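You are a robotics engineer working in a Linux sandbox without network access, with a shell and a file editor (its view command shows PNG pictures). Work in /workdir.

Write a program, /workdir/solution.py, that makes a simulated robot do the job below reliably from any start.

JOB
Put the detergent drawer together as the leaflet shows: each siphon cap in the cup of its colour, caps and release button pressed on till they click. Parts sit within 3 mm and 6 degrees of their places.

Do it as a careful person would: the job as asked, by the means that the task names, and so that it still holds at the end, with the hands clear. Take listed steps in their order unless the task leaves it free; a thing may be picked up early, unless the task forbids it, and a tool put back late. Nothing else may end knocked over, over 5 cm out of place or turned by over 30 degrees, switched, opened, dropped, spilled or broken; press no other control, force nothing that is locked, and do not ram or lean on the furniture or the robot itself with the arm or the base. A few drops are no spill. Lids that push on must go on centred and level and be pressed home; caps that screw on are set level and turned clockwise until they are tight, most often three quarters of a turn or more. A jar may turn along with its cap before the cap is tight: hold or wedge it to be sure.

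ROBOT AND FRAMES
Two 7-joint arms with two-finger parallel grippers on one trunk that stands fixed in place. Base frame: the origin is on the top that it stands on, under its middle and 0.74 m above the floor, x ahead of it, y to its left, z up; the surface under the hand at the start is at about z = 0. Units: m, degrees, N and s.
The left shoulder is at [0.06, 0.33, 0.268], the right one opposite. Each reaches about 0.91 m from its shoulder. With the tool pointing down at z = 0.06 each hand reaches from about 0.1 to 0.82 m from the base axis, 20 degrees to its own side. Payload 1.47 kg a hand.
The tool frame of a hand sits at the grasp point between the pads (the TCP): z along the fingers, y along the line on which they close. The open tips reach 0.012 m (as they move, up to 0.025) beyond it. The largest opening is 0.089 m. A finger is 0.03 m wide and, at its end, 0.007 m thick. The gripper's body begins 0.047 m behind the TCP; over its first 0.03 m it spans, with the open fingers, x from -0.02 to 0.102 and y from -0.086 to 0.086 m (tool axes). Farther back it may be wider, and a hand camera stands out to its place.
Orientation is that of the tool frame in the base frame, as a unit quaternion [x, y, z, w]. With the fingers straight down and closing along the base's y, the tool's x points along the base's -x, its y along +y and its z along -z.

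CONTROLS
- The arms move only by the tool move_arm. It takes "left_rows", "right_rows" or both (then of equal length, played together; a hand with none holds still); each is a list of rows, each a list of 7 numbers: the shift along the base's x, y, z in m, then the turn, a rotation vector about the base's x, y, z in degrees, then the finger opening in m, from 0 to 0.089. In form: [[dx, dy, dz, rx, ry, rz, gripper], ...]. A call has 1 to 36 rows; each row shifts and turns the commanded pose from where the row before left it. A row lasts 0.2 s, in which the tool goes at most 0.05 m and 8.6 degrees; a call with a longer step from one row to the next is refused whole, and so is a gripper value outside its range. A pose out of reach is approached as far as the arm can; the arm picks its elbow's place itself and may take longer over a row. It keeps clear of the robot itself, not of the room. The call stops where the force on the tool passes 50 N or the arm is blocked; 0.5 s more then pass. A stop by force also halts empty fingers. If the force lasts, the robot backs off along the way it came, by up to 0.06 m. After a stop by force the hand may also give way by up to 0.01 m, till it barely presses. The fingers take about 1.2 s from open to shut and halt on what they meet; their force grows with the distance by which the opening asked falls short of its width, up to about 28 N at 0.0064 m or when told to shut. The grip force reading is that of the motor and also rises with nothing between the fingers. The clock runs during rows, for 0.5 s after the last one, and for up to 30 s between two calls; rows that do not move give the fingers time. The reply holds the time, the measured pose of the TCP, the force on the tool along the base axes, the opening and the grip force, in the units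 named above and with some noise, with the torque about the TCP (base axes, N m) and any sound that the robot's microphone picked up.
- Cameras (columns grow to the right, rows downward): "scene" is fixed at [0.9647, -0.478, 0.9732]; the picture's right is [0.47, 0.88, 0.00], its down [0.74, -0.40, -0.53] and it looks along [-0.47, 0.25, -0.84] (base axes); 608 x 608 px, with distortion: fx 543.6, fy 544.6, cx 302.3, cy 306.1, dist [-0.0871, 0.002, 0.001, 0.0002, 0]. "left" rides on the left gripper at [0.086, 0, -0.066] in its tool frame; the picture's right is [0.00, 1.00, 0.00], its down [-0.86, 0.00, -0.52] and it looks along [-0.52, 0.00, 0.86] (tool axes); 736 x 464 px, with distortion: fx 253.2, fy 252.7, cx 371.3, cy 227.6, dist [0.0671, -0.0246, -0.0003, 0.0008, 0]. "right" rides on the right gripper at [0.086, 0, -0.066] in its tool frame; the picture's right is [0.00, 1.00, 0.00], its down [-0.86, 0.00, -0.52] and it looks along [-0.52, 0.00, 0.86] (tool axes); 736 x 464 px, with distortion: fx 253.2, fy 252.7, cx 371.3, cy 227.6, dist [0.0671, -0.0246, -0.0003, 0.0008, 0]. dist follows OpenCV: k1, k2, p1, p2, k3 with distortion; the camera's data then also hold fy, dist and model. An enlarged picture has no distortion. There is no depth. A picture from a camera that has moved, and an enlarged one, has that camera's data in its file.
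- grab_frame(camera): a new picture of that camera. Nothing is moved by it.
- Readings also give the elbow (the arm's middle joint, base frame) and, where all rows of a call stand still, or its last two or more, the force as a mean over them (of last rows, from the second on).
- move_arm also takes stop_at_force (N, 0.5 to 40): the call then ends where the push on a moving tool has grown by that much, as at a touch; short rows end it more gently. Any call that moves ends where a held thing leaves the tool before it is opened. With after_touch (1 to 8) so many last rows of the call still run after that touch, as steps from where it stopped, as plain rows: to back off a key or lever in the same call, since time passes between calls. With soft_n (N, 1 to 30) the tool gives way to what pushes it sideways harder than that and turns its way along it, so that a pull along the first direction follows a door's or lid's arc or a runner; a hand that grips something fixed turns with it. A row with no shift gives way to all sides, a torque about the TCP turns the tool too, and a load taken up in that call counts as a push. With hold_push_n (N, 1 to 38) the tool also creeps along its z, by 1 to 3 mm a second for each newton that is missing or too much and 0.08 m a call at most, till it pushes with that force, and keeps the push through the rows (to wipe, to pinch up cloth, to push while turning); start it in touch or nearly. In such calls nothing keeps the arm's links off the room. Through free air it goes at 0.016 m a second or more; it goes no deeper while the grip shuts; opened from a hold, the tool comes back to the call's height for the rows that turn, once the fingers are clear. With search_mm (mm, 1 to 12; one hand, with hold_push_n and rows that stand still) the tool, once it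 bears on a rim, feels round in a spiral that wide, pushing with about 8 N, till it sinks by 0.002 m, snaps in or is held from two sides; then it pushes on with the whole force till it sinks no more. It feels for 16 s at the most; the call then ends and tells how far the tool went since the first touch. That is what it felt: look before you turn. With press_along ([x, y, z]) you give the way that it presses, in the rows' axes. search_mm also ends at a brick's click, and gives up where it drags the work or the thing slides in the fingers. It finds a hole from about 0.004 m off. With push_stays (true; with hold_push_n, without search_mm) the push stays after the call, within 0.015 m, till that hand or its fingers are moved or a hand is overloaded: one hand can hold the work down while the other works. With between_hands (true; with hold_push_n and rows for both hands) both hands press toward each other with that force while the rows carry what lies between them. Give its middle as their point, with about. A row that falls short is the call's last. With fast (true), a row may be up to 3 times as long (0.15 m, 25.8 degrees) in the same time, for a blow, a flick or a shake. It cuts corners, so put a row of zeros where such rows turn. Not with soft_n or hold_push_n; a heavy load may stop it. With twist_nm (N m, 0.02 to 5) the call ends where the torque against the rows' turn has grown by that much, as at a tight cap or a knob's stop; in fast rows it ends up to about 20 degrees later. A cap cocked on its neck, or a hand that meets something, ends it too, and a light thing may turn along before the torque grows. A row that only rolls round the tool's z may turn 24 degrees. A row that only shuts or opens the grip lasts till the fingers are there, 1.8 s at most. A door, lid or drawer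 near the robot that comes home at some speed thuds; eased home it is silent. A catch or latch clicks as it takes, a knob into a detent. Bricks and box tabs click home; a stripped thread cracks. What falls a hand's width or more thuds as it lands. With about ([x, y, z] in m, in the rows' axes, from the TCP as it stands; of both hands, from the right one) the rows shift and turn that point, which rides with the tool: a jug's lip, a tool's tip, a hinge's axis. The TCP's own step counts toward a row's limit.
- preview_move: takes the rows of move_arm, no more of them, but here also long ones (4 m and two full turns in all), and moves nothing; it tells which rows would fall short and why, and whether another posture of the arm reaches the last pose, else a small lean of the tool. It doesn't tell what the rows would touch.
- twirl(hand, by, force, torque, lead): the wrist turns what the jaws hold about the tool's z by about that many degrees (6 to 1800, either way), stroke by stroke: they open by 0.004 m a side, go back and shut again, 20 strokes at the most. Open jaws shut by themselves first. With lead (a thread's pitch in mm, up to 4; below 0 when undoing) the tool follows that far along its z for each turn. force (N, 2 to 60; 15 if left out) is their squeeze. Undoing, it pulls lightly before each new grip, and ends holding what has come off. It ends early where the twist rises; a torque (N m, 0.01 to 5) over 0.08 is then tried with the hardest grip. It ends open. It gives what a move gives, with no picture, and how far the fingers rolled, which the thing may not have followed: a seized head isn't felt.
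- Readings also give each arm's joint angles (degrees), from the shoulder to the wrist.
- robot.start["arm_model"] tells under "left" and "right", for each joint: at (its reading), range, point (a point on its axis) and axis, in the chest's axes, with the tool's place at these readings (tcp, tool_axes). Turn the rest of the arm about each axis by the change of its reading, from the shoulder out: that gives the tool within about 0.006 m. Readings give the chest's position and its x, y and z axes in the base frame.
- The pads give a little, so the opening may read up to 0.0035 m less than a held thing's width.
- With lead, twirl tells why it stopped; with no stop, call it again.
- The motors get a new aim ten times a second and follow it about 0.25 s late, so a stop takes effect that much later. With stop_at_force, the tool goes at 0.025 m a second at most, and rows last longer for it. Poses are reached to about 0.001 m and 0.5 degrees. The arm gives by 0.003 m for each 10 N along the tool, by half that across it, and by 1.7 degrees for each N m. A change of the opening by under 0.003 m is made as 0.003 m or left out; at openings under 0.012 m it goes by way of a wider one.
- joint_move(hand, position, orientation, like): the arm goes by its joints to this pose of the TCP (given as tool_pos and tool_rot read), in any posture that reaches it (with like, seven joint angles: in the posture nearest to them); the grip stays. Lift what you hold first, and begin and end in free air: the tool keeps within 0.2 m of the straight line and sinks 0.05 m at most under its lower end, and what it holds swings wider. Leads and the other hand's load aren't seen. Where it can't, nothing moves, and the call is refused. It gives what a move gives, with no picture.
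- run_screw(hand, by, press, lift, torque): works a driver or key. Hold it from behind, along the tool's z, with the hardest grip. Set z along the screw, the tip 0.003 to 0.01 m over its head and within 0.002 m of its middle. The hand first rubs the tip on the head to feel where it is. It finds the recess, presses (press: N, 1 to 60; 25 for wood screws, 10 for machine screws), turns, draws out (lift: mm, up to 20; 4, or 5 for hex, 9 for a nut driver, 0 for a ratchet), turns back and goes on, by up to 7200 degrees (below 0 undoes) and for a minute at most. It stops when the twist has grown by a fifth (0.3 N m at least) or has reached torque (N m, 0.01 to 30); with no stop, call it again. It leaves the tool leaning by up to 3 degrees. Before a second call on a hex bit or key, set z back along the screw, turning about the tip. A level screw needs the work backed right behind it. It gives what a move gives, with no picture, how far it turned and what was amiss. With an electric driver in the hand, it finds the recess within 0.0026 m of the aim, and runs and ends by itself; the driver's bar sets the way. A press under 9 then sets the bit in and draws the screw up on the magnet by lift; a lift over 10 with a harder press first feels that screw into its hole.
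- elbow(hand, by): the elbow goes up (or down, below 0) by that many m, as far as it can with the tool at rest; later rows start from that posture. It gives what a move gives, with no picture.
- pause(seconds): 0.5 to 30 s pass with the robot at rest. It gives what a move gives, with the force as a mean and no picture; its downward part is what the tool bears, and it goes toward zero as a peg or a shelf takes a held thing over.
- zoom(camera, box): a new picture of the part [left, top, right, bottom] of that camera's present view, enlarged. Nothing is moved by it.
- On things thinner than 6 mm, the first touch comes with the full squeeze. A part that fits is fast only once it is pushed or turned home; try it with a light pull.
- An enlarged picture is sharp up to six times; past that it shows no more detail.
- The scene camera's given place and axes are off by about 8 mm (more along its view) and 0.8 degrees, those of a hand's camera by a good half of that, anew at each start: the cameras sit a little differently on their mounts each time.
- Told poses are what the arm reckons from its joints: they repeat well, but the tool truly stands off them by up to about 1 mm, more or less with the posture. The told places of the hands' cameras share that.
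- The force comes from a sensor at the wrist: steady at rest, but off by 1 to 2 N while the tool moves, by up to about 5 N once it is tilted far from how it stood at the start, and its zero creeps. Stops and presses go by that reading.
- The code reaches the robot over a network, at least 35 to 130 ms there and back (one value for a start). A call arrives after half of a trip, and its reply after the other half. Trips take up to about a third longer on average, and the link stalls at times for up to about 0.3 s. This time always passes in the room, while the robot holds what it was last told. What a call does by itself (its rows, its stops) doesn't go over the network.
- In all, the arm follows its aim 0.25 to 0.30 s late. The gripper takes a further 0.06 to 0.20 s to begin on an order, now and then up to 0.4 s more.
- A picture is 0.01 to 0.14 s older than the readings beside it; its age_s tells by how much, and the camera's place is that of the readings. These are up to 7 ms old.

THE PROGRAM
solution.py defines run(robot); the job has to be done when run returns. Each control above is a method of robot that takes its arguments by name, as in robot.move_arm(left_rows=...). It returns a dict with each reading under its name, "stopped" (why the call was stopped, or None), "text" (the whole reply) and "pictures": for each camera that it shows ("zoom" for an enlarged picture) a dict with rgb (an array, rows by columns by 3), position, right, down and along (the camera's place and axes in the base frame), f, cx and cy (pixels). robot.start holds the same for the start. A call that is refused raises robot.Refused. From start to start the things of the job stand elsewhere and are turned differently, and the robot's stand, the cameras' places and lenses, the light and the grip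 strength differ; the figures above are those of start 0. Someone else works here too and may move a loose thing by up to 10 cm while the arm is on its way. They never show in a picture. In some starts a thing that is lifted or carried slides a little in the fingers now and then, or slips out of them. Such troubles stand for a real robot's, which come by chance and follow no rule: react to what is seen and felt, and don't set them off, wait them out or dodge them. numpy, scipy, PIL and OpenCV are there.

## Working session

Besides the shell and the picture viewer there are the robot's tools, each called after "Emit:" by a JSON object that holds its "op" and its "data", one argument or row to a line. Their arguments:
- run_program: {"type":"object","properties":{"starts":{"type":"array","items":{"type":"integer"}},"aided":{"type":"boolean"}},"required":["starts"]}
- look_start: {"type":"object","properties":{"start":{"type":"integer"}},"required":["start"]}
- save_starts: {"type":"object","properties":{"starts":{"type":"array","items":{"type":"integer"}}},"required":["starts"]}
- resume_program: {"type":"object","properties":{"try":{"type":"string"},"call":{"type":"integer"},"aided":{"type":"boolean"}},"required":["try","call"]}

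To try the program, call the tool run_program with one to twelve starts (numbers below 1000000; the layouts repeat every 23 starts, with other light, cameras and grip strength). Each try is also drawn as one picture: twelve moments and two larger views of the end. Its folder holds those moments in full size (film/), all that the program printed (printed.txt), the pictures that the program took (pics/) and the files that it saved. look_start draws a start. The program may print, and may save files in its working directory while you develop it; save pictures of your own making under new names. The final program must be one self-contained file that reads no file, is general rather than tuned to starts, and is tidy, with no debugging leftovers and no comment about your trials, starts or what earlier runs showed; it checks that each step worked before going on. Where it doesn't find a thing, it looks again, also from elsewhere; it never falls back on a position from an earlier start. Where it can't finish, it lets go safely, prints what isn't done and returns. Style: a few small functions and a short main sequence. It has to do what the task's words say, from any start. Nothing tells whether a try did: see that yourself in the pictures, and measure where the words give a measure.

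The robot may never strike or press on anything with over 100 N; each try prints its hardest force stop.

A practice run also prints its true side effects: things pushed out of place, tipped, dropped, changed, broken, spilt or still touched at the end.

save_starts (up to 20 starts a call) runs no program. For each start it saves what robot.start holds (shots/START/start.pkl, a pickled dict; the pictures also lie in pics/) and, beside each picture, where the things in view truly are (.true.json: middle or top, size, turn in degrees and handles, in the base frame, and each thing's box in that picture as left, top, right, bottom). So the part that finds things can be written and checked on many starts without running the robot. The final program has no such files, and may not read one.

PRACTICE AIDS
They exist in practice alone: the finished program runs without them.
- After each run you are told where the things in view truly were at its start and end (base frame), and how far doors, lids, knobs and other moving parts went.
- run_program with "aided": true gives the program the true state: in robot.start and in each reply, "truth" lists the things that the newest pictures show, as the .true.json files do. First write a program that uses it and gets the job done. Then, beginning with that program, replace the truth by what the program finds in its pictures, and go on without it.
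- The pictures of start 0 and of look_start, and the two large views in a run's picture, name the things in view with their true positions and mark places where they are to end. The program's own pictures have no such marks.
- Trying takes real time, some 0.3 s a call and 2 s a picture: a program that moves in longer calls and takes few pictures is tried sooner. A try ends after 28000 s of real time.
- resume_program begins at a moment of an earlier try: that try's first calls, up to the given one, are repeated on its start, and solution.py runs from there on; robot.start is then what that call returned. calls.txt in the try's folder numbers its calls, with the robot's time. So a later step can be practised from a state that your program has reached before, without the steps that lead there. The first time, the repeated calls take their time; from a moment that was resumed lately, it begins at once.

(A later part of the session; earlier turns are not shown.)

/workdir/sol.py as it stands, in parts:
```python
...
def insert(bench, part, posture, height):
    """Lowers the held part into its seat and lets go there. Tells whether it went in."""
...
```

```bash
cd /workdir; W=200 tmp/lg 025_start4 150 216 | grep -v "joint_move\|FACE" | cut -c1-200 | head -70
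```

```text
[150 249 711] mv r n1 d[0. 0. 0.] o0.0 -> p [562. -764.2 34.8] F [0.2 -0.3 -0.2] w7.9 g27.7 
[151 251 717] mv r n7 d[0. 0. 91.] o0.0 -> p [562.2 -764.3 126.5] F [0.2 -0.5 -0.5] w7.9 g28.4 
[152 251 718] fit green cup q0.84 e162 c[561. -773. 107.8] yaw76.8 z[-0.0, 0.01, 1.0] d[0.1 0.3 0.5] r[0.3 0.2 -0.8] ERR[-0. -3. -0.2] yaw76.0 tilt0
[152 251 718] fit green cup q0.84 e162 c[561. -773. 107.8] yaw76.7 z[-0.0, 0.01, 1.0] d[0.1 0.3 0.5] r[0.3 0.3 -0.9] ERR[-0. -3. -0.2] yaw76.0 tilt0
[152 251 718] fit green cup q0.85 e168 c[561. -773. 107.8] yaw76.7 z[-0.0, 0.01, 1.0] d[0.1 0.3 0.5] r[0.3 0.3 -0.9] ERR[-0. -3. -0.2] yaw76.0 tilt0
[152 251 718] grasp w 8.0 cost 2.1 onward 1.2 lean 1.0
[152 251 719] INSERT green cup
[153 254 726] LINE_UP green cup 60
[153 254 726] DROP green cup over
[154 256 730] mv r n1 d[0. 0. 0.] o15.9 -> p [309.6 -478.1 124.5] F [0.3 -0.4 0.1] w15.5 g0.0 
[155 257 732] mv r n1 d[0. 0. 0.] o0.0 -> p [309.5 -478.1 124.5] F [0.2 -0.4 0.1] w0.0 g23.0 
[155 257 732] PRINT green cup: it has slipped out of the fingers
[155 257 732] RECOVER
[156 258 735] mv r n1 d[0. 0. 0.] o8.0 -> p [309.5 -478.1 124.5] F [0.3 -0.3 0.1] w7.9 g0.0 
[157 260 738] mv r n1 d[0. 0. 0.] o89.0 -> p [309.6 -478.1 124.4] F [0.2 -0.3 0.1] w88.8 g0.0 
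[157 260 738] RUMMAGE green cup [302.7 -479. 18.]
[163 270 764] fit drawer q0.87 e1738 c[270.3 -503.5 22.9] yaw-11.2 z[0.0, -0.0, 1.0] d[-0. -0.9 0.] r[0.1 -0. 0.] ERR[0.3 -3.5 -0.1] yaw-12.0 tilt0
[163 270 764] fit drawer q0.87 e1733 c[270.3 -503.5 22.9] yaw-11.2 z[0.0, -0.0, 1.0] d[-0. -0.9 0.] r[0.1 -0. 0.] ERR[0.3 -3.5 -0.1] yaw-12.0 tilt0
[163 270 781] UNEARTH [62, 63, 64] cpu17 green cup q0.94 e770 c[306. -486.2 37.2] yaw-2.2 z[0.04, 1.0, -0.0] ERR[0. -2.2 0.2] yaw-3.0 tilt90
[163 270 781] PICK_UP
[163 270 781] APPROACH
[164 291 820] LOOK green cup
[164 291 820] IDENTIFY ['green cup'] [306. -486.2 37.2]
[165 291 822] fit green cup q0.99 e179 c[305.6 -486.3 37.3] yaw-2.5 z[0.04, 1.0, 0.0] d[-0.4 -0.1 0.1] r[0.3 -0. -0.1] ERR[-0.4 -2.3 0.3] yaw-3.0 tilt90
[165 291 822] fit green cup q0.99 e179 c[305.6 -486.3 37.3] yaw-2.4 z[0.04, 1.0, 0.0] d[-0.4 -0.1 0.1] r[0.3 0. -0.1] ERR[-0.4 -2.3 0.3] yaw-3.0 tilt90
[165 291 822] fit green cup q0.72 e115 c[305.7 -486.3 37.3] yaw-2.4 z[-0.04, -1.0, -0.0] d[-0.4 -0.1 0.1] r[0.3 -0.1 -0.1] ERR[-0.3 -2.3 0.3] yaw-3.0 tilt90
[165 291 822] fit green cup q0.72 e115 c[305.6 -486.3 37.3] yaw-2.4 z[-0.04, -1.0, -0.0] d[-0.4 -0.1 0.1] r[0.3 -0. -0.1] ERR[-0.4 -2.3 0.3] yaw-3.0 tilt90
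[165 291 822] fit green cup q0.71 e112 c[305.6 -486.3 37.3] yaw177.6 z[-0.04, -1.0, -0.0] d[-0.4 -0.1 0.1] r[0.3 -0. -0.1] ERR[-0.4 -2.3 0.3] yaw-3.0 tilt90
[165 291 822] fit green cup q0.73 e122 c[305.6 -486.3 37.3] yaw177.6 z[-0.04, -1.0, -0.0] d[-0.4 -0.2 0.1] r[0.2 0. -0.1] ERR[-0.4 -2.3 0.3] yaw-3.0 tilt90
[165 291 822] fit green cup q0.96 e171 c[305.6 -486.3 37.3] yaw177.6 z[0.04, 1.0, 0.0] d[-0.4 -0.1 0.1] r[0.3 -0. -0.1] ERR[-0.4 -2.3 0.3] yaw-3.0 tilt90
[165 291 822] fit green cup q0.96 e171 c[305.6 -486.3 37.3] yaw177.6 z[0.04, 1.0, 0.0] d[-0.4 -0.1 0.1] r[0.3 -0. -0.1] ERR[-0.4 -2.3 0.3] yaw-3.0 tilt90
[166 295 830] IDENTIFY ['green cup'] [305.6 -486.3 37.3]
[167 295 832] fit green cup q0.95 e224 c[305.9 -486.5 37.4] yaw-2.4 z[0.04, 1.0, -0.0] d[0.3 -0.2 0.1] r[-0.4 -0.1 -0.1] ERR[-0.1 -2.5 0.4] yaw-3.0 tilt90
[167 295 832] fit green cup q0.95 e224 c[305.9 -486.4 37.4] yaw-2.4 z[0.04, 1.0, -0.0] d[0.3 -0.2 0.1] r[-0.3 -0.1 -0.1] ERR[-0.1 -2.4 0.4] yaw-3.0 tilt90
[167 295 832] fit green cup q0.98 e233 c[305.9 -486.5 37.4] yaw-2.4 z[-0.04, -1.0, 0.0] d[0.3 -0.2 0.1] r[-0.4 -0.1 -0.] ERR[-0.1 -2.5 0.4] yaw-3.0 tilt90
[167 295 832] fit green cup q0.98 e233 c[305.9 -486.5 37.4] yaw-2.4 z[-0.04, -1.0, 0.0] d[0.3 -0.2 0.1] r[-0.4 -0.1 -0.1] ERR[-0.1 -2.5 0.4] yaw-3.0 tilt90
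[167 295 832] fit green cup q0.98 e228 c[305.9 -486.5 37.4] yaw177.6 z[-0.04, -1.0, 0.0] d[0.3 -0.2 0.1] r[-0.4 -0.1 -0.] ERR[-0.1 -2.5 0.4] yaw-3.0 tilt90
[167 295 832] fit green cup q0.98 e228 c[305.9 -486.5 37.4] yaw177.6 z[-0.04, -1.0, 0.0] d[0.3 -0.2 0.1] r[-0.4 -0.1 -0.1] ERR[-0.1 -2.5 0.4] yaw-3.0 tilt90
[167 295 832] fit green cup q0.95 e223 c[305.9 -486.5 37.4] yaw177.6 z[0.04, 1.0, -0.0] d[0.3 -0.2 0.1] r[-0.4 -0.1 -0.1] ERR[-0.1 -2.5 0.4] yaw-3.0 tilt90
[167 295 832] fit green cup q0.95 e223 c[305.9 -486.4 37.4] yaw177.6 z[0.04, 1.0, -0.0] d[0.3 -0.2 0.1] r[-0.3 -0.1 -0.1] ERR[-0.1 -2.4 0.4] yaw-3.0 tilt90
[168 298 839] IDENTIFY ['green cup'] [305.9 -486.5 37.4]
[169 298 841] fit green cup q0.94 e225 c[306.2 -486.2 37.3] yaw-2.3 z[-0.04, -1.0, -0.0] d[0.3 0.3 -0.1] r[0.3 0.3 0.2] ERR[0.2 -2.2 0.3] yaw-3.0 tilt90
[169 298 841] fit green cup q0.94 e226 c[306.2 -486.2 37.2] yaw-2.3 z[-0.04, -1.0, -0.0] d[0.3 0.3 -0.1] r[0.3 0.3 0.2] ERR[0.2 -2.2 0.2] yaw-3.0 tilt90
[169 298 841] fit green cup q0.91 e323 c[306.1 -486.1 37.3] yaw-2.2 z[0.04, 1.0, -0.0] d[0.2 0.4 -0.1] r[0.2 0.2 0.3] ERR[0.1 -2.1 0.3] yaw-3.0 tilt90
[169 298 841] fit green cup q0.91 e324 c[306.1 -486.1 37.3] yaw-2.1 z[0.04, 1.0, -0.0] d[0.2 0.4 -0.1] r[0.2 0.2 0.3] ERR[0.1 -2.1 0.3] yaw-3.0 tilt90
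[169 298 841] fit green cup q0.84 e271 c[306.1 -486.1 37.3] yaw177.9 z[0.04, 1.0, -0.0] d[0.2 0.4 -0.1] r[0.2 0.2 0.3] ERR[0.1 -2.1 0.3] yaw-3.0 tilt90
[169 298 841] fit green cup q0.84 e271 c[306.1 -486.1 37.3] yaw177.9 z[0.04, 1.0, -0.0] d[0.2 0.4 -0.1] r[0.2 0.2 0.3] ERR[0.1 -2.1 0.3] yaw-3.0 tilt90
[169 298 841] fit green cup q0.94 e222 c[306.2 -486.2 37.3] yaw177.7 z[-0.04, -1.0, -0.0] d[0.3 0.3 -0.1] r[0.3 0.3 0.2] ERR[0.2 -2.2 0.3] yaw-3.0 tilt90
[169 298 841] fit green cup q0.90 e202 c[306.1 -486.9 36.6] yaw177.9 z[-0.04, -1.0, 0.01] d[0.2 -0.5 -0.8] r[-0.5 0. 0.1] ERR[0.1 -2.9 -0.4] yaw-3.0 tilt90
[170 298 844] preview row 7, 8, 9, 10, 11, 12, 13, 14 (row 7: joint 2, 7 at its end (1 is at the shoulder); short by 0.007 m and 15.0 degrees; another posture of the arm reaches the last pose)
[171 301 849] LOOK green cup
[171 301 849] IDENTIFY ['green cup'] [306.1 -486.1 37.3]
[172 301 851] fit green cup q0.93 e313 c[306. -486.2 37.4] yaw-2.3 z[0.04, 1.0, -0.0] d[-0.1 -0.1 0.1] r[-0.1 0. -0.2] ERR[0. -2.2 0.4] yaw-3.0 tilt90
[172 301 851] fit green cup q0.93 e313 c[306. -486.2 37.4] yaw-2.3 z[0.04, 1.0, -0.0] d[-0.1 -0.1 0.1] r[-0.1 0. -0.2] ERR[0. -2.2 0.4] yaw-3.0 tilt90
[172 301 851] fit green cup q0.95 e227 c[306. -486.2 37.3] yaw-2.3 z[-0.04, -1.0, -0.0] d[-0.1 -0.2 0.] r[0. 0. -0.2] ERR[0. -2.2 0.3] yaw-3.0 tilt90
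[172 301 851] fit green cup q0.95 e227 c[306. -486.2 37.3] yaw-2.3 z[-0.04, -1.0, 0.0] d[-0.1 -0.2 0.] r[0. 0. -0.2] ERR[0. -2.2 0.3] yaw-3.0 tilt90
[172 301 851] fit green cup q0.95 e226 c[306. -486.2 37.3] yaw177.7 z[-0.04, -1.0, -0.0] d[-0.1 -0.2 0.] r[0. 0. -0.2] ERR[0. -2.2 0.3] yaw-3.0 tilt90
[172 301 851] fit green cup q0.95 e226 c[306. -486.2 37.3] yaw177.7 z[-0.04, -1.0, 0.0] d[-0.1 -0.2 0.] r[0. 0. -0.2] ERR[0. -2.2 0.3] yaw-3.0 tilt90
[172 301 851] fit green cup q0.88 e279 c[306. -486.2 37.4] yaw177.7 z[0.04, 1.0, -0.0] d[-0.1 -0.1 0.1] r[-0.1 0. -0.1] ERR[0. -2.2 0.4] yaw-3.0 tilt90
[172 301 851] fit green cup q0.88 e279 c[306. -486.2 37.4] yaw177.7 z[0.04, 1.0, -0.0] d[-0.1 -0.1 0.1] r[-0.1 0. -0.1] ERR[0. -2.2 0.4] yaw-3.0 tilt90
[174 303 855] mv r n3 d[0.4 -0.4 -21.2] r[0.2 -0.1 -0.3] o64.0 -> p [296.5 -480.5 113.6] F [-0.1 -0.2 -0.4] w64.0 g0.0 
[175 303 856] fit green cup q0.88 e290 c[306.1 -486.4 37.4] yaw-2.3 z[0.04, 1.0, -0.0] d[0.1 -0.2 -0.] ERR[0.1 -2.4 0.4] yaw-3.0 tilt90
[176 306 862] mv r n11 d[0.3 -0.2 -41.1] r[-0.4 -0.1 0.2] o64.0 saf=5 -> p [297. -481. 73.] F [0.2 -0.6 -0.4] w64.0 g0.1 
[177 308 869] mv r n1 d[0. 0. 0.] o0.0 -> p [297. -481.1 73.1] F [0. -0.4 -0.4] w56.4 g27.0 
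[178 310 876] mv r n7 d[0. 0. 92.8] o0.0 -> p [296.4 -480.6 166.7] F [0.1 -0.1 -1.] w56.1 g27.2 
[179 310 877] fit green cup q0.80 e202 c[306.5 -486.1 130.4] yaw-2.5 z[0.05, 1.0, -0.01] d[0.3 0. -0.9] r[-0.3 0.9 -0.7] ERR[0.5 -3.1 -0.6] yaw-2.0 tilt90
[179 310 877] fit green cup q0.80 e202 c[306.6 -486.1 130.3] yaw-2.6 z[0.05, 1.0, -0.01] d[0.3 -0. -1.] r[-0.3 1. -0.7] ERR[0.6 -3.1 -0.7] yaw-2.0 tilt90
[179 310 877] fit green cup q0.61 e79 c[309.3 -489.9 123.6] yaw-0.3 z[0.0, 1.0, 0.0] d[3. -3.8 -7.7] r[0.3 -2.6 1.8] ERR[3.3 -6.9 -7.4] yaw-2.0 tilt90
[179 310 877] grasp w 56.0 cost 2.5 onward 15.1 lean 22.0
[179 310 877] SET_DOWN
```

```bash
cd /workdir && grep -h "UNEARTH\|DROP" runs/025_start{3,8,10}/log.txt | cut -c1-190
```

```text
[  56    94  265] DROP divider lift
[  66   111  325]    UNEARTH [30, 31, 32] cpu16 divider q0.94 e1098 c[165.4 -65.3  35.5] yaw7.9 z[-0.0, 0.0, 1.0] ERR[-1.6  0.7 -0.5] yaw-172.0 tilt0
[ 168   274  803] DROP green cup way
[ 179   291  863]    UNEARTH [70, 71, 72] cpu15 green cup q0.96 e1199 c[250.8  27.3  15.5] yaw36.5 z[-0.0, -0.0, 1.0] ERR[-2.2  1.3 -0.5] yaw37.0 tilt0
[ 241   412 1180] DROP blue cap aside
[ 252   429 1235]    UNEARTH [91, 92, 93] cpu13 blue cap q0.71 e158 c[326.  387.6  15.6] yaw-174.6 z[-0.92, -0.4, -0.01] ERR[-1.  -0.4 -0.4] yaw-67.0 tilt90
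[  50    79  230] DROP divider way
[  61    96  291]    UNEARTH [27, 28, 29] cpu15 divider q0.97 e1211 c[ 524.  -500.1   27.6] yaw127.3 z[0.0, 0.0, 1.0] ERR[ 1.   1.9 -0.4] yaw-53.0 tilt0
[ 104   166  501] DROP flap mouth
[ 114   180  546]    UNEARTH [47, 48, 49] cpu11 flap q0.84 e393 c[ 231.  -524.8   56.8] yaw36.6 z[0.5, 0.37, 0.79] ERR[ 1.   1.2 -0.2] yaw-53.0 tilt38
[ 200   307  971]    UNEARTH [75, 76, 77] cpu13 blue cup q0.98 e1482 c[ 377.7 -605.8   15.6] yaw15.7 z[-0.0, 0.0, 1.0] ERR[ 1.7  2.2 -0.4] yaw15.0 tilt0
[ 295   459 1398] DROP blue cap over
[ 308   477 1463]    UNEARTH [106, 107, 108] cpu17 blue cap q0.80 e213 c[ 211.6 -399.4   31.3] yaw-53.9 z[0.02, 0.01, 1.0] ERR[0.6 1.6 0.3] yaw-158.0 tilt0
[ 349   561 1665] DROP green cap over
[ 359   577 1722]    UNEARTH [119, 120, 121] cpu16 green cap q0.84 e260 c[ 275.5 -487.9   31.4] yaw-53.9 z[0.0, -0.0, 1.0] ERR[1.5 2.1 0.4] yaw23.0 tilt0
[ 376   624 1830] DROP cover over
[ 386   638 1875]    UNEARTH [127, 128, 129] cpu12 cover q0.78 e1048 c[ 244.  -443.1   44.9] yaw-54.6 z[-0.0, 0.0, 1.0] ERR[ 1.   1.9 -0.1] yaw-55.0 tilt0
[ 421   707 2033] DROP button over
[ 431   724 2076]    UNEARTH [140, 141, 142] cpu11 button q0.78 e229 c[ 299.9 -519.3   41. ] yaw-54.8 z[-0.01, 0.01, 1.0] ERR[0.9 1.7 1. ] yaw-31.0 tilt0
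[ 447   758 2153] DROP front lift
[ 457   771 2196]    UNEARTH [148, 149, 150] cpu14 front q0.95 e1782 c[ 147.2 -191.7   10.7] yaw120.6 z[0.51, -0.84, 0.19] ERR[1.2 2.3 0.7] yaw121.0 tilt80
[ 476   813 2314]    UNEARTH [154, 155, 156] cpu16 front q0.93 e1847 c[ 261.6 -285.8   10.9] yaw131.6 z[0.64, -0.75, 0.18] ERR[1.6 2.2 0.9] yaw130.0 tilt80
[ 494   852 2411]    UNEARTH [159, 160, 161] cpu13 front q0.94 e1842 c[ 260.  -279.7   10.7] yaw131.5 z[0.64, -0.75, 0.18] ERR[1.  1.3 0.7] yaw130.0 tilt80
[ 684  1125 3134]    UNEARTH [208, 209, 210] cpu19 front q0.96 e809 c[ 164.8 -382.2   29.7] yaw-54.3 z[-0.01, 0.01, 1.0] ERR[ 1.8  0.8 -0.3] yaw-55.0 tilt0
[  81   131  377] DROP flap aside
[  92   146  431]    UNEARTH [36, 37, 38] cpu15 flap q0.77 e355 c[ 331.9 -295.9   24.4] yaw-52.7 z[-0.79, -0.45, 0.41] ERR[-0.1  2.1  0.4] yaw-111.0 tilt66
```

```bash
cd /workdir && python3 - <<'E'
import sys;sys.path.insert(0,'tmp')
from show import *
ims=[]
for run,pics in(('025_start3',(91,92,93)),('025_start10',(36,37,38)),('025_start8',(47,48,49)),('025_start4',(62,63,64))):
    fs=sorted(glob.glob(f'runs/{run}/pics/*_zoom.png'));ims.append(np.hstack([cv2.resize(cv2.imread(fs[n-1]),(490,310)) for n in pics]))
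cv2.imwrite('tmp/v.png',np.vstack(ims))
E
W=200 tmp/lg 025_start4 180 232 | grep -v "joint_move\|FACE\|IDENT" | awk '/fit /{k=$1; if(seen[k]++>0) next} {print}' | cut -c1-190 | head -50
```

```text
[181 313 890] fit green cup q0.88 e258 c[498.5 -525.9 116.3] yaw-29.9 z[0.5, 0.87, -0.0] d[0. -0.2 -0.2] r[-0.2 -0.2 0.3] ERR[0.5 -2.9 -0.7] yaw-30.0 tilt90
[182 316 898] mv r n5 d[1.6 0.8 -77.8] r[0.3 0.2 -0.1] o0.0 -> p [501.9 -518.9 76.] F [-0.2 -0.2 -0.5] w56.1 g28.0 
[183 316 899] fit green cup q0.80 e200 c[501.2 -523.6 38.6] yaw-29.9 z[0.5, 0.87, -0.0] d[0.1 0.1 0.1] r[0.1 -0.1 -0.1] ERR[0.2 -2.6 -0.4] yaw-30.0 tilt90
[184 318 902] mv r n1 d[-1.1 -1.5 -9.1] r[0.2 0.2 -0.1] o0.0 -> p [501.2 -521.3 67.8] F [0.3 -0.2 -0.9] w56.1 g27.5 
[185 319 908] mv r n7 d[0. 0. -6.] o0.0 saf=2 -> p [501.3 -521.2 64.1] F [0.1 -0.1 0.] w56.1 g27.4 stopped in row 7 (right hand): force by as much as was asked; the commanded pose now lies o
[186 321 911] mv r n1 d[0. 0. 0.] o64.1 -> p [501.3 -521.2 64.] F [-0.1 -0.2 -0.3] w64.0 g0.0 
[187 322 913] mv r n4 d[0. 0. 49.7] o64.1 -> p [501.1 -520.9 113.9] F [-0.1 -0.3 -0.4] w64.0 g0.1 
[188 324 916] mv r n1 d[0. 0. 0.] o89.0 -> p [501. -520.9 113.7] F [-0.2 -0.3 -0.4] w88.8 g0.0 
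[188 324 916] PICK_UP
[188 324 916] APPROACH
[190 328 926] LOOK green cup
[191 328 929] rec green cup q0.99 e481 c[500.5 -525.4 26.3] yaw-29.5 z[0.49, 0.87, -0.0] ERR[0.5 -2.4 -0.7] yaw-30.0 tilt90
[191 328 929] fit green cup q0.99 e481 c[500.5 -525.4 26.3] yaw-29.6 z[0.49, 0.87, -0.0] d[0.5 -0.4 -0.2] r[-0.1 0. 0.4] ERR[0.5 -2.4 -0.7] yaw-30.0 tilt90
[193 331 935] mv r n5 d[-0.4 -1.1 -45.5] r[-0.3 0. 0.4] o11.0 -> p [491.5 -485.3 89.7] F [0.7 -0.5 0.3] w11.2 g0.0 
[194 331 937] fit green cup q0.96 e449 c[500.3 -525.6 26.3] yaw-29.5 z[0.49, 0.87, -0.0] d[-0.2 -0.2 0.] r[0. 0.1 -0.] ERR[0.3 -2.6 -0.7] yaw-30.0 tilt90
[195 333 940] mv r n13 d[0.3 0.2 -49.3] r[0.2 0. 0.3] o11.0 saf=5 -> p [491.8 -485.3 75.] F [0.5 -0.7 0.3] w11.2 g0.0 stopped in row 6 (right hand): force by as much as was asked; the comman
[195 333 940] PRINT green cup: the hand met something on its way down
[195 333 940] RECOVER
[196 334 942] mv r n1 d[0. 0. 0.] o19.2 -> p [491.8 -485.4 75.] F [0.4 -0.7 0.3] w19.1 g0.1 
[197 336 944] mv r n4 d[0. 0. 44.5] o19.2 -> p [490.9 -485.3 119.9] F [0.2 -0.8 0.6] w19.1 g0.0 
[198 338 948] mv r n1 d[0. 0. 0.] o89.0 -> p [491.1 -485.3 119.7] F [0.3 -0.7 0.6] w88.8 g0.0 
[198 338 948] RUMMAGE green cup [500.3 -525.6 18.]
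[204 350 988] UNEARTH [75, 76, 77] cpu11 green cup q0.97 e816 c[499.2 -527.7 26.8] yaw-27.9 z[0.47, 0.88, -0.0] ERR[0.2 -2.7 -0.2] yaw-28.0 tilt90
[204 350 988] PICK_UP
[204 350 988] APPROACH
[205 365 1016] LOOK green cup
[206 365 1019] fit green cup q0.99 e205 c[498.7 -527.1 26.4] yaw-28.0 z[0.47, 0.88, -0.0] d[-0.5 0.6 -0.4] r[0.1 0.1 -0.1] ERR[-0.3 -2.1 -0.6] yaw-28.0 tilt90
[208 369 1029] fit green cup q0.99 e229 c[499. -527.7 26.4] yaw152.0 z[0.47, 0.88, 0.0] d[0.2 -0.6 -0.] r[0.2 0.1 -0.] ERR[-0. -2.7 -0.6] yaw-28.0 tilt90
[210 372 1036] fit green cup q1.00 e278 c[498.8 -527.9 25.8] yaw-27.9 z[-0.47, -0.88, -0.0] d[-0.1 -0.4 -0.3] r[0.2 -0.3 -0.1] ERR[-0.2 -2.9 -1.2] yaw-28.0 tilt90
[212 379 1049] mv r n24 d[-10.2 38.4 -46.6] r[-37.5 -51.4 -151.4] o11.0 -> p [489.6 -487.2 91.4] F [0.7 -0.8 0.3] w11.2 g0.1 
[213 379 1050] fit green cup q0.99 e187 c[499. -527.1 26.1] yaw-27.9 z[0.47, 0.88, 0.0] d[0. 0.7 0.1] r[0. -0. -0.1] ERR[0. -2.1 -0.9] yaw-28.0 tilt90
[214 381 1055] mv r n13 d[-0.3 0.7 -51.7] r[0.1 -0.3 -0.] o11.0 saf=5 -> p [490.3 -486.1 73.6] F [0.6 -0.6 0.4] w11.2 g0.1 stopped in row 7 (right hand): force by as much as was asked; the c
[214 381 1055] PRINT green cup: the hand met something on its way down
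[214 381 1055] RECOVER
[215 382 1058] mv r n1 d[0. 0. 0.] o19.2 -> p [489.1 -486.8 73.6] F [0.5 -0.6 0.4] w19.1 g0.0 
[216 383 1060] mv r n4 d[0. 0. 45.7] o19.2 -> p [488.9 -486.2 119.2] F [0.8 -0.5 0.5] w19.1 g0.0 
[217 385 1064] mv r n1 d[0. 0. 0.] o89.0 -> p [489.2 -486.6 119.3] F [0.6 -0.5 0.2] w88.8 g0.1 
[217 385 1064] RUMMAGE green cup [499. -527.1 18.]
[223 396 1102] UNEARTH [82, 83, 84] cpu13 green cup q0.92 e811 c[498. -529.4 26.6] yaw152.9 z[0.46, 0.89, 0.0] ERR[0. -2.4 -0.4] yaw-27.0 tilt90
[223 396 1102] PICK_UP
[223 396 1102] APPROACH
[224 413 1131] LOOK green cup
[225 413 1133] fit green cup q0.81 e291 c[497.8 -529.3 26.3] yaw152.8 z[0.46, 0.89, -0.0] d[-0.3 0.1 -0.3] r[-0.1 0.4 -0.1] ERR[-0.2 -2.3 -0.7] yaw-27.0 tilt90
[226 415 1137] LOOK green cup
[227 415 1139] fit green cup q0.94 e430 c[498. -529.5 26.1] yaw-27.1 z[0.46, 0.89, -0.0] d[0.2 -0.2 -0.2] r[-0. -0. 0.1] ERR[0. -2.5 -0.9] yaw-27.0 tilt90
[229 417 1143] mv r n5 d[-0.5 0.3 -45.5] r[-0. 0.3 0.] o11.0 -> p [487.8 -489.4 90.1] F [0.5 -0.4 0.4] w11.2 g0.1 
[230 417 1144] fit green cup q0.96 e453 c[498.2 -529.6 26.2] yaw-27.0 z[0.45, 0.89, -0.0] d[0.1 -0.1 0.1] r[-0.1 0.1 0.1] ERR[0.2 -2.6 -0.8] yaw-27.0 tilt90
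[231 420 1147] mv r n13 d[-0.1 -0. -49.6] r[-0.1 -0.1 0.2] o11.0 saf=5 -> p [488. -489.2 74.7] F [0.3 -0.3 0.5] w11.2 g0.1 stopped in row 6 (right hand): force by as much as was asked; the c
[231 420 1147] PRINT green cup: the hand met something on its way down
[231 420 1147] RECOVER
```

View /workdir/tmp/v.png

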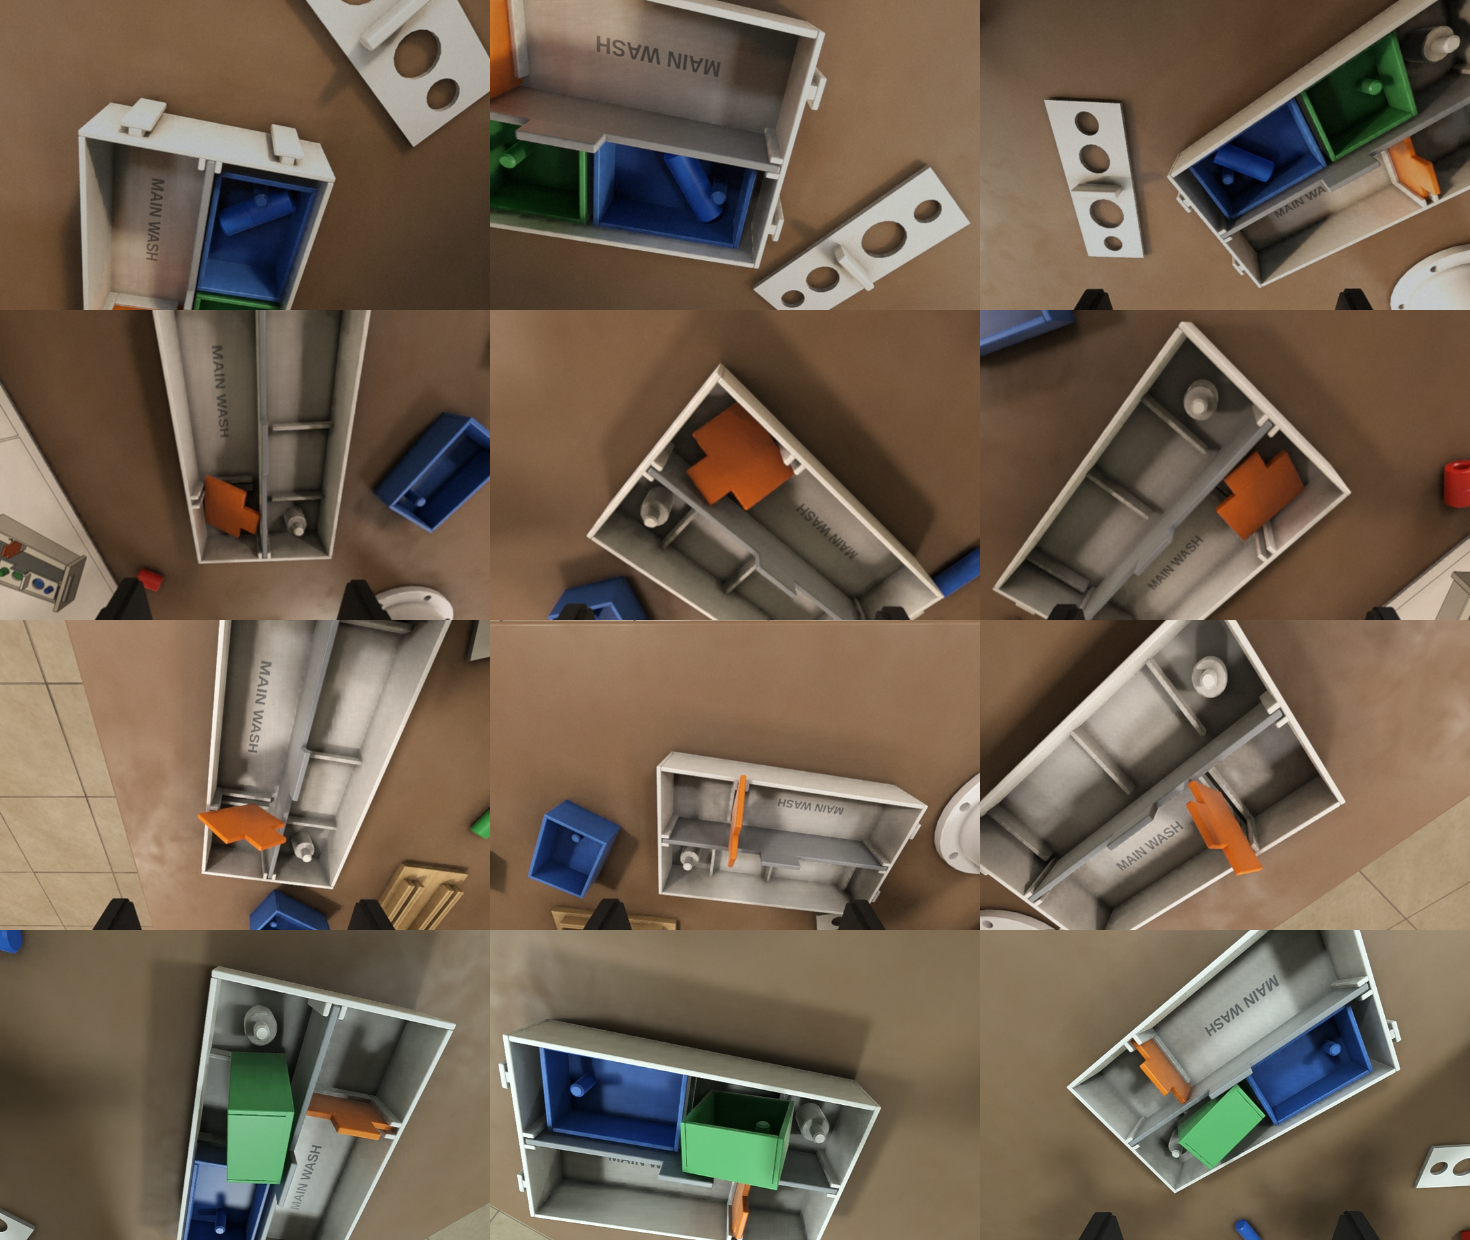

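```bash
cd /workdir && W=170 tmp/lg 025_start8 457 686 | grep -E "PRINT|grasp|SET_DOWN|INSERT|->.*(True|False)|UNEARTH|stopped|PRESS" | cut -c1-170; echo; W=170 tmp/lg 025_start10 92 112 | grep -v "fit "| head -40
```

```text
[457 771 2196] UNEARTH [148, 149, 150] cpu14 front q0.95 e1782 c[147.2 -191.7 10.7] yaw120.6 z[0.51, -0.84, 0.19] ERR[1.2 2.3 0.7] yaw121.0 tilt80
[467 798 2254] grasp w 20.799999999999997 cost 5.9 onward 16.9 lean 49.0
[467 798 2254] SET_DOWN
[468 801 2263] PRINT front: it has slipped out of the fingers
[476 813 2314] UNEARTH [154, 155, 156] cpu16 front q0.93 e1847 c[261.6 -285.8 10.9] yaw131.6 z[0.64, -0.75, 0.18] ERR[1.6 2.2 0.9] yaw130.0 tilt80
[485 840 2366] mv r n9 d[0. 0. 121.] o0.0 -> p [288.6 -264.9 101.6] F [0. 0. -0.1] w0.0 g20.5 stopped in row 5 (right hand): the held thing left the tool
[485 840 2366] PRINT front: it has slipped out of the fingers
[494 852 2411] UNEARTH [159, 160, 161] cpu13 front q0.94 e1842 c[260. -279.7 10.7] yaw131.5 z[0.64, -0.75, 0.18] ERR[1. 1.3 0.7] yaw130.0 tilt80
[503 876 2461] grasp w 20.799999999999997 cost 5.9 onward 19.7 lean 35.0
[503 876 2461] SET_DOWN
[510 886 2487] mv r n7 d[0. 0. -6.] o0.0 saf=2 -> p [186.6 160.1 39.2] F [0.5 -0.7 -0.2] w20.9 g28.1 stopped in row 6 (right hand): force by as much as was asked; the com
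[523 904 2520] grasp w 12.0 cost 2.8 onward 11.1 lean 1.0
[523 904 2520] INSERT front
[536 919 2560] mv r n20 d[0. 0. -23.5] o0.0 saf=2.5 -> p [218.1 -348.6 111.1] F [0.1 -0.3 0.1] w11.5 g28.1 stopped in row 11 (right hand): force by as much as was asked; 
[543 933 2601] -> True 3.8 [-1. 0.6 2.8]
[545 933 2605] -> True 9.7 [-1.6 -0.5 3.]
[554 943 2628] grasp w 12.0 cost 4.3 onward 7.1 lean 5.0
[554 943 2628] INSERT front
[564 954 2661] mv r n21 d[0. 0. -25.] o0.0 saf=2.5 -> p [216.6 -349.8 114.7] F [0.1 -0.7 0.3] w11.5 g27.7 stopped in row 12 (right hand): force by as much as was asked; t
[567 959 2676] mv r n34 d[0. 0. -40.1] o0.0 saf=2.5 -> p [216.5 -350.2 114.6] F [0. -0.7 -0.3] w11.5 g28.3 stopped in row 3 (right hand): force by as much as was asked; t
[570 964 2691] mv r n34 d[0. 0. -40.] o0.0 saf=2.5 -> p [215.9 -349.8 114.7] F [-0.1 -1. 0.1] w11.5 g28.2 stopped in row 3 (right hand): force by as much as was asked; th
[573 969 2705] mv r n34 d[0. 0. -40.] o0.0 saf=2.5 -> p [216.5 -350.4 114.9] F [-0.4 -0.8 -0.5] w11.5 g27.7 stopped in row 3 (right hand): force by as much as was asked; 
[579 974 2721] mv r n21 d[0. 0. -25.] o0.0 saf=2.5 -> p [215.6 -349.7 114.9] F [-0.2 -0.9 0.] w11.5 g27.2 stopped in row 10 (right hand): force by as much as was asked; t
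[582 979 2734] mv r n34 d[0. 0. -40.7] o0.0 saf=2.5 -> p [215.9 -349.5 114.5] F [-0.1 -0.7 0.1] w11.5 g28.0 stopped in row 3 (right hand): force by as much as was asked; 
[585 984 2749] mv r n35 d[0. 0. -40.8] o0.0 saf=2.5 -> p [215.9 -349.6 114.7] F [0. -0.5 0.2] w11.5 g27.9 stopped in row 4 (right hand): force by as much as was asked; th
[588 989 2766] mv r n34 d[0. 0. -40.5] o0.0 saf=2.5 -> p [216.1 -349.3 114.6] F [0.2 -0.4 -0.1] w11.5 g28.1 stopped in row 3 (right hand): force by as much as was asked; 
[594 995 2784] mv r n21 d[0. 0. -25.] o0.0 saf=2.5 -> p [215.2 -349.8 115.5] F [0.1 -1.1 -1.] w11.5 g27.7 stopped in row 10 (right hand): force by as much as was asked; t
[597 1000 2799] mv r n36 d[0. 0. -42.2] o0.0 saf=2.5 -> p [215.3 -350.1 115.] F [0. -0.9 0.1] w11.5 g27.9 stopped in row 3 (right hand): force by as much as was asked; th
[600 1005 2815] mv r n36 d[0. 0. -42.] o0.0 saf=2.5 -> p [215.5 -350.4 115.1] F [-0.1 -0.7 0.] w11.5 g28.0 stopped in row 3 (right hand): force by as much as was asked; t
[603 1010 2832] mv r n36 d[0. 0. -42.4] o0.0 saf=2.5 -> p [215.7 -350.4 115.] F [-0.2 -1. 0.] w11.5 g27.5 stopped in row 3 (right hand): force by as much as was asked; th
[605 1011 2837] -> False 49.7 [-0. -0.5 49.4]
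[605 1011 2837] SET_DOWN
[617 1028 2879] mv r n7 d[0. 0. -6.] o0.0 saf=2 -> p [224.6 188.3 73.9] F [-0.3 -0.8 0.3] w11.5 g27.6 stopped in row 7 (right hand): force by as much as was asked; the co
[629 1043 2909] grasp w 12.0 cost 5.2 onward 9.2 lean 1.0
[629 1043 2909] INSERT front
[637 1050 2930] PRINT front: no way there
[637 1050 2930] INSERT front
[646 1062 2963] mv r n19 d[0. 0. -22.] o0.0 saf=2.5 -> p [219.1 -345.2 108.7] F [0.3 -0.4 0.2] w11.5 g28.0 stopped in row 10 (right hand): force by as much as was asked; 
[653 1076 3006] -> True 6.0 [-0.8 0.8 5.2]
[655 1076 3011] -> True 8.4 [-1.4 -0.1 4.]
[675 1111 3086] PRINT front: it is not where it was
[684 1125 3134] UNEARTH [208, 209, 210] cpu19 front q0.96 e809 c[164.8 -382.2 29.7] yaw-54.3 z[-0.01, 0.01, 1.0] ERR[1.8 0.8 -0.3] yaw-55.0 tilt0
[686 1125 3164] -> True 0.6 [0.2 -0.2 -0.1]

[92 146 431] UNEARTH [36, 37, 38] cpu15 flap q0.77 e355 c[331.9 -295.9 24.4] yaw-52.7 z[-0.79, -0.45, 0.41] ERR[-0.1 2.1 0.4] yaw-111.0 tilt66
[92 146 431] PICK_UP
[92 146 431] APPROACH
[92 146 434] FETCH
[92 146 434] PARK
[93 168 471] joint_move r dq0.8 q[23 -64 -28 132 -43 103 -133] -> p [243.4 -545.5 374.1] F [-0.1 -0.2 0.] w88.7 g0.1 
[94 170 476] joint_move r dq30.1 q[-15 -69 -45 109 -50 121 -126] LIKE[15. -90. -27. 104. -64. 150. -106.] -> p [-112.7 -636.2 380.] F [-0.1 -0.3 -0.2] w88.7 g0.1 
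[95 171 478] joint_move r dq30.9 q[-16 -68 -45 109 -49 120 -126] LIKE[15. -90. -27. 104. -64. 150. -106.] -> p [-114.2 -636.1 380.5] F [-0.1 -0.5 0.] w88.7 g0.0 
[96 172 480] joint_move r dq30.2 q[-15 -69 -44 109 -50 121 -126] LIKE[15. -90. -27. 104. -64. 150. -106.] -> p [-114.6 -635.8 380.3] F [0. -0.4 0.1] w88.7 g0.1 
[96 172 480] RECOVER
[96 172 480] PARK
[96 172 481] PRINT flap: no way there
[96 172 481] RECOVER
[96 172 481] PICK_UP
[96 172 481] APPROACH
[96 172 484] FETCH
[96 172 484] PARK
[96 172 484] CALIBRATE
[96 172 484] FACE [360.2 -359.4 23.] 170 120.0
[97 178 496] joint_move l dq4.0 q[93 -26 36 87 6 118 162] -> p [-176.9 155.9 505.4] F [0.2 0.4 0.1] w88.7 g0.2 
[98 179 499] joint_move l dq6.5 q[87 -20 36 60 -7 143 163] -> p [-76.5 185.4 608.] F [0.2 0.2 -0.1] w88.7 g0.0 
[99 182 504] joint_move l dq5.5 q[69 1 14 72 -2 105 151] -> p [118.2 -111.5 493.6] F [0.3 -0.1 0.] w88.7 g0.0 
[100 184 509] joint_move l dq1.2 q[62 22 -17 82 3 68 138] -> p [481. -123.1 289.9] F [0.1 0.1 0.] w88.7 g0.0 
[101 186 513] joint_move l dq0.3 q[67 35 -6 81 17 47 142] -> p [362.4 -301.3 182.2] F [0. 0. 0.1] w88.7 g0.0 
[102 186 515] FACE [360.2 -359.4 23.] 170 210.0
[103 192 527] joint_move l dq0.2 q[85 40 -18 75 -3 51 -61] -> p [311. -331. 182.1] F [-0.1 0.4 -0.2] w88.7 g0.1 
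[104 192 530] FACE [360.2 -359.4 23.] 170 300.0
[105 195 535] joint_move l dq0.3 q[66 35 -4 81 16 47 8] -> p [362.3 -301.4 182.3] F [0.1 0. 0.] w88.7 g0.0 
[106 195 537] FACE [360.2 -359.4 23.] 170 390.0
[107 199 543] joint_move l dq0.6 q[66 35 -6 81 17 47 98] -> p [361.8 -302. 182.4] F [0.2 0. 0.] w88.7 g0.1 
[108 199 545] mount [4.58, -0.27, 9.67] [-0.44, -0.17, 0.1] [359. -358.5 0.1]
[108 199 545] PICK_UP
[108 199 545] APPROACH
[108 199 545] RECOVER
[108 199 545] PARK
[109 201 549] joint_move l dq0.8 q[81 27 -34 59 10 70 105] -> p [427.8 -239.7 451.] F [-0.1 0.1 0.] w88.7 g0.1 
[110 203 553] joint_move l dq1.2 q[94 -1 -12 68 10 95 136] -> p [76.5 -153.5 558.3] F [0.1 0. 0.] w88.7 g0.1 
[111 205 557] joint_move l dq1.2 q[109 -29 10 77 10 120 166] -> p [-109.1 155.2 607.3] F [-0.1 -0.2 0.] w88.7 g0.1 
[112 207 561] joint_move l dq3.4 q[94 -34 38 114 20 93 158] -> p [-241.8 154.1 379.6] F [0. 0.1 -0.1] w88.7 g0.0 
[112 207 562] PRINT flap: no way to take it
```

```bash
cd /workdir && W=200 tmp/lg 025_start8 523 566 | grep -v "joint_move\|FACE\|IDENT" | awk '/fit /{k=$1 $5; if(seen[k]++>0 && $1!="[545") next} {print}' | cut -c1-185 | head -70
```

```text
[523 904 2520] fit front q0.81 e228 c[225.3 125.3 119.7] yaw-179.9 z[-0.01, 0.0, 1.0] d[0.1 0.2 -0.4] r[-0.5 0.4 0.1] ERR[1.3 2.3 0.7] yaw180.0 tilt1
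[523 904 2520] grasp w 12.0 cost 2.8 onward 11.1 lean 1.0
[523 904 2520] INSERT front
[524 904 2522] mv r n1 d[0. 0. 4.7] o0.0 -> p [223.7 59. 163.6] F [0.2 -0.3 -1.] w11.5 g27.9 
[529 912 2541] LINE_UP front 50
[530 912 2543] fit drawer q0.81 e1936 c[231. -472.5 22.5] yaw-54.5 z[0.0, -0.0, 1.0] d[2.5 0.3 -0.4] r[0.2 -0.1 -0.] ERR[2. 2.5 -0.5] yaw-55.0 tilt0
[531 912 2545] fit front q0.83 e238 c[164.2 -384. 118.7] yaw-54.6 z[0.01, 0.0, 1.0] d[-0.4 -0.2 -0.] r[0. 0.2 -0.1] ERR[2.2 2. -2.3] yaw-55.0 tilt1
[532 914 2548] mv r n3 d[2.6 0.9 -39.1] r[0.1 -0.4 0.1] o0.0 -> p [219.2 -347.5 121.3] F [0. -0.6 -0.9] w11.5 g27.5 
[533 914 2550] fit drawer q0.77 e1330 c[231. -472.7 22.3] yaw-54.6 z[-0.0, -0.0, 1.0] d[-0. -0.2 -0.1] r[0. -0.2 -0.1] ERR[2. 2.3 -0.7] yaw-55.0 tilt0
[534 914 2552] fit front q0.82 e243 c[167.7 -382.5 79.8] yaw-54.7 z[0.0, 0.0, 1.0] d[0.2 0.1 0.2] r[-0.3 0.4 -0.1] ERR[2.7 1.5 -2.2] yaw-55.0 tilt1
[535 916 2554] mv r n1 d[-0.8 -0.9 -0.4] r[0.3 -0.4 0.1] o0.0 -> p [218.2 -348.8 121.4] F [0. -0.5 -1.2] w11.5 g27.7 
[535 916 2554] LOWER
[536 919 2560] mv r n20 d[0. 0. -23.5] o0.0 saf=2.5 -> p [218.1 -348.6 111.1] F [0.1 -0.3 0.1] w11.5 g28.1 stopped in row 11 (right hand): force by as much as was asked; the commanded p
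[537 922 2571] mv r n12 d[0. 0. 0.] o0.0 hold_push_n=2.5 press_along=[0, 0, -1] -> p [218.2 -348.3 104.6] F [0.2 -0.7 -1.1] w11.5 g27.2 
[538 922 2573] mv r n1 d[0. 0. 1.5] o0.0 -> p [218.2 -348.5 106.3] F [-0.3 -0.9 -1.1] w11.5 g27.8 
[539 928 2591] mv r n27 d[0. 0. -31.9] o0.0 saf=2.5 -> p [218.6 -348.3 73.9] F [0. -0.5 -1.3] w11.5 g28.5 
[540 928 2592] fit front q0.86 e278 c[167.2 -382. 31.6] yaw-54.8 z[0.0, -0.02, 1.0] d[-0.1 0.5 0.2] r[1.1 0.5 -0.] ERR[3.2 2. -2.4] yaw-55.0 tilt1
[541 930 2596] mv r n1 d[0. 0. 0.] o19.5 -> p [218.5 -348.3 73.8] F [0. -0.1 -0.3] w19.4 g0.1 
[542 931 2598] mv r n3 d[0. 0. 41.8] o19.5 -> p [218.3 -348.1 115.6] F [0.1 -0.2 -0.8] w19.4 g0.0 
[543 933 2601] mv r n1 d[0. 0. 0.] o89.0 -> p [218.4 -348.1 115.4] F [0.4 -0.1 -0.7] w88.9 g0.1 
[543 933 2601] -> True 3.8 [-1. 0.6 2.8]
[543 933 2601] LOOK_AT_SEAT front
[544 933 2602] fit drawer q0.80 e1401 c[230.5 -472.2 22.3] yaw-54.5 z[-0.0, -0.0, 1.0] d[-0.5 0.5 -0.1] r[0. -0. 0.1] ERR[2.5 1.8 -0.7] yaw-55.0 tilt0
[545 933 2605] fit front q0.79 e268 c[166.6 -382.7 28.7] yaw-54.6 z[0.01, -0.0, 1.0] d[-0. 0. -0.1] r[0. 0.5 -0.1] ERR[2.6 2.3 -1.3] yaw-55.0 tilt1
[545 933 2605] fit front q0.87 e341 c[165.3 -381.8 31.8] yaw-54.6 z[0.09, -0.01, 1.0] d[-1.9 0.2 0.2] r[-0.5 5. 0.4] ERR[1.3 3.2 1.8] yaw-55.0 tilt1
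[545 933 2605] fit front q0.87 e340 c[165.3 -381.8 31.8] yaw-54.6 z[0.09, -0.01, 1.0] d[-1.9 0.2 0.2] r[-0.5 5. 0.4] ERR[1.3 3.2 1.8] yaw-55.0 tilt1
[545 933 2605] -> True 9.7 [-1.6 -0.5 3.]
[545 933 2605] PICK_UP
[545 933 2605] APPROACH
[546 935 2608] LOOK front
[547 935 2609] fit front q0.85 e359 c[165. -382.2 32.2] yaw-54.6 z[0.09, -0.02, 1.0] d[-0.3 -0.4 0.4] r[0.2 -0.1 -0.] ERR[1. 2.8 2.2] yaw-55.0 tilt1
[549 937 2612] mv r n4 d[-0.3 -0.4 -33.4] r[0. 0.1 -0.1] o20.0 -> p [214.8 -350.9 101.1] F [-0.1 -0.6 -0.3] w19.4 g0.1 
[550 937 2613] fit front q0.80 e301 c[165.4 -381.8 31.6] yaw-54.5 z[0.09, -0.02, 1.0] d[0.2 0.2 -0.3] r[0.1 0. 0.2] ERR[1.4 3.2 1.6] yaw-55.0 tilt1
[551 940 2618] mv r n8 d[0.7 0.6 -28.4] r[0.2 -0. 0.5] o20.0 saf=5 -> p [215.7 -350.2 73.] F [-0.1 -0.3 -0.6] w19.4 g0.1 
[552 941 2621] mv r n1 d[0. 0. 0.] o0.0 -> p [215.7 -350.2 73.] F [0.1 -0.5 -0.3] w11.9 g27.6 
[553 943 2627] mv r n7 d[0. 0. 92.4] o0.0 -> p [215.9 -349.5 166.1] F [0.1 -0.2 -1.8] w11.9 g27.9 
[554 943 2628] fit front q0.62 e90 c[165. -382.4 123.9] yaw-54.8 z[0.06, -0.01, 1.0] d[-0.8 -1.1 -0.7] r[-0.5 -1.7 -0.3] ERR[1. 1.6 1.9] yaw-54.0 tilt1
[554 943 2628] grasp w 12.0 cost 4.3 onward 7.1 lean 5.0
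[554 943 2628] INSERT front
[555 944 2630] mv r n1 d[0. 0. 11.4] o0.0 -> p [215.8 -350.1 177.6] F [0.4 -0.4 -1.2] w11.9 g27.8 
[557 947 2638] LINE_UP front 50
[558 947 2641] fit drawer q0.83 e2201 c[230.4 -471.6 22.2] yaw-54.4 z[-0.0, -0.0, 1.0] d[-0.1 0.7 -0.] r[0.1 0. 0.1] ERR[2.4 2.4 -0.8] yaw-55.0 tilt0
[559 947 2644] fit front q0.83 e236 c[166.9 -382.2 119.] yaw-54.5 z[-0.0, 0.0, 1.0] d[0.1 0.1 -0.1] r[-0.2 0.1 -0.] ERR[2.9 0.8 -3.] yaw-55.0 tilt2
[560 950 2647] mv r n3 d[-0.5 -0.2 -39.9] r[0.3 0.1 0.1] o0.0 -> p [216.1 -350.4 125.1] F [0.3 -0.5 -0.9] w11.5 g27.6 
[561 950 2648] fit drawer q0.79 e1703 c[230.1 -472. 22.4] yaw-54.4 z[-0.0, -0.0, 1.0] d[-0.3 -0.4 0.2] ERR[2.1 2. -0.6] yaw-55.0 tilt0
[562 950 2651] fit front q0.86 e269 c[166. -382.8 78.6] yaw-54.5 z[-0.0, -0.01, 1.0] d[0.1 0. 0.] r[-0.1 0.2 0.] ERR[3. 1.2 -2.4] yaw-55.0 tilt2
[563 951 2654] mv r n1 d[-0.1 0.2 0.6] r[-0.1 -0.2 0.1] o0.0 -> p [216.2 -350.3 125.4] F [0.4 -0.7 -0.9] w11.5 g28.1 
[563 951 2654] LOWER
[564 954 2661] mv r n21 d[0. 0. -25.] o0.0 saf=2.5 -> p [216.6 -349.8 114.7] F [0.1 -0.7 0.3] w11.5 g27.7 stopped in row 12 (right hand): force by as much as was asked; the commanded po
[565 957 2670] mv r n12 d[0. 0. 0.] o0.0 hold_push_n=2.5 press_along=[0, 0, -1] -> p [216.4 -350. 114.7] F [0.3 -0.8 -0.1] w11.5 g27.7 
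[566 958 2672] mv r n1 d[0. 0. 1.5] o0.0 -> p [216.3 -350. 115.5] F [0.1 -0.7 -1.4] w11.5 g27.7 
```

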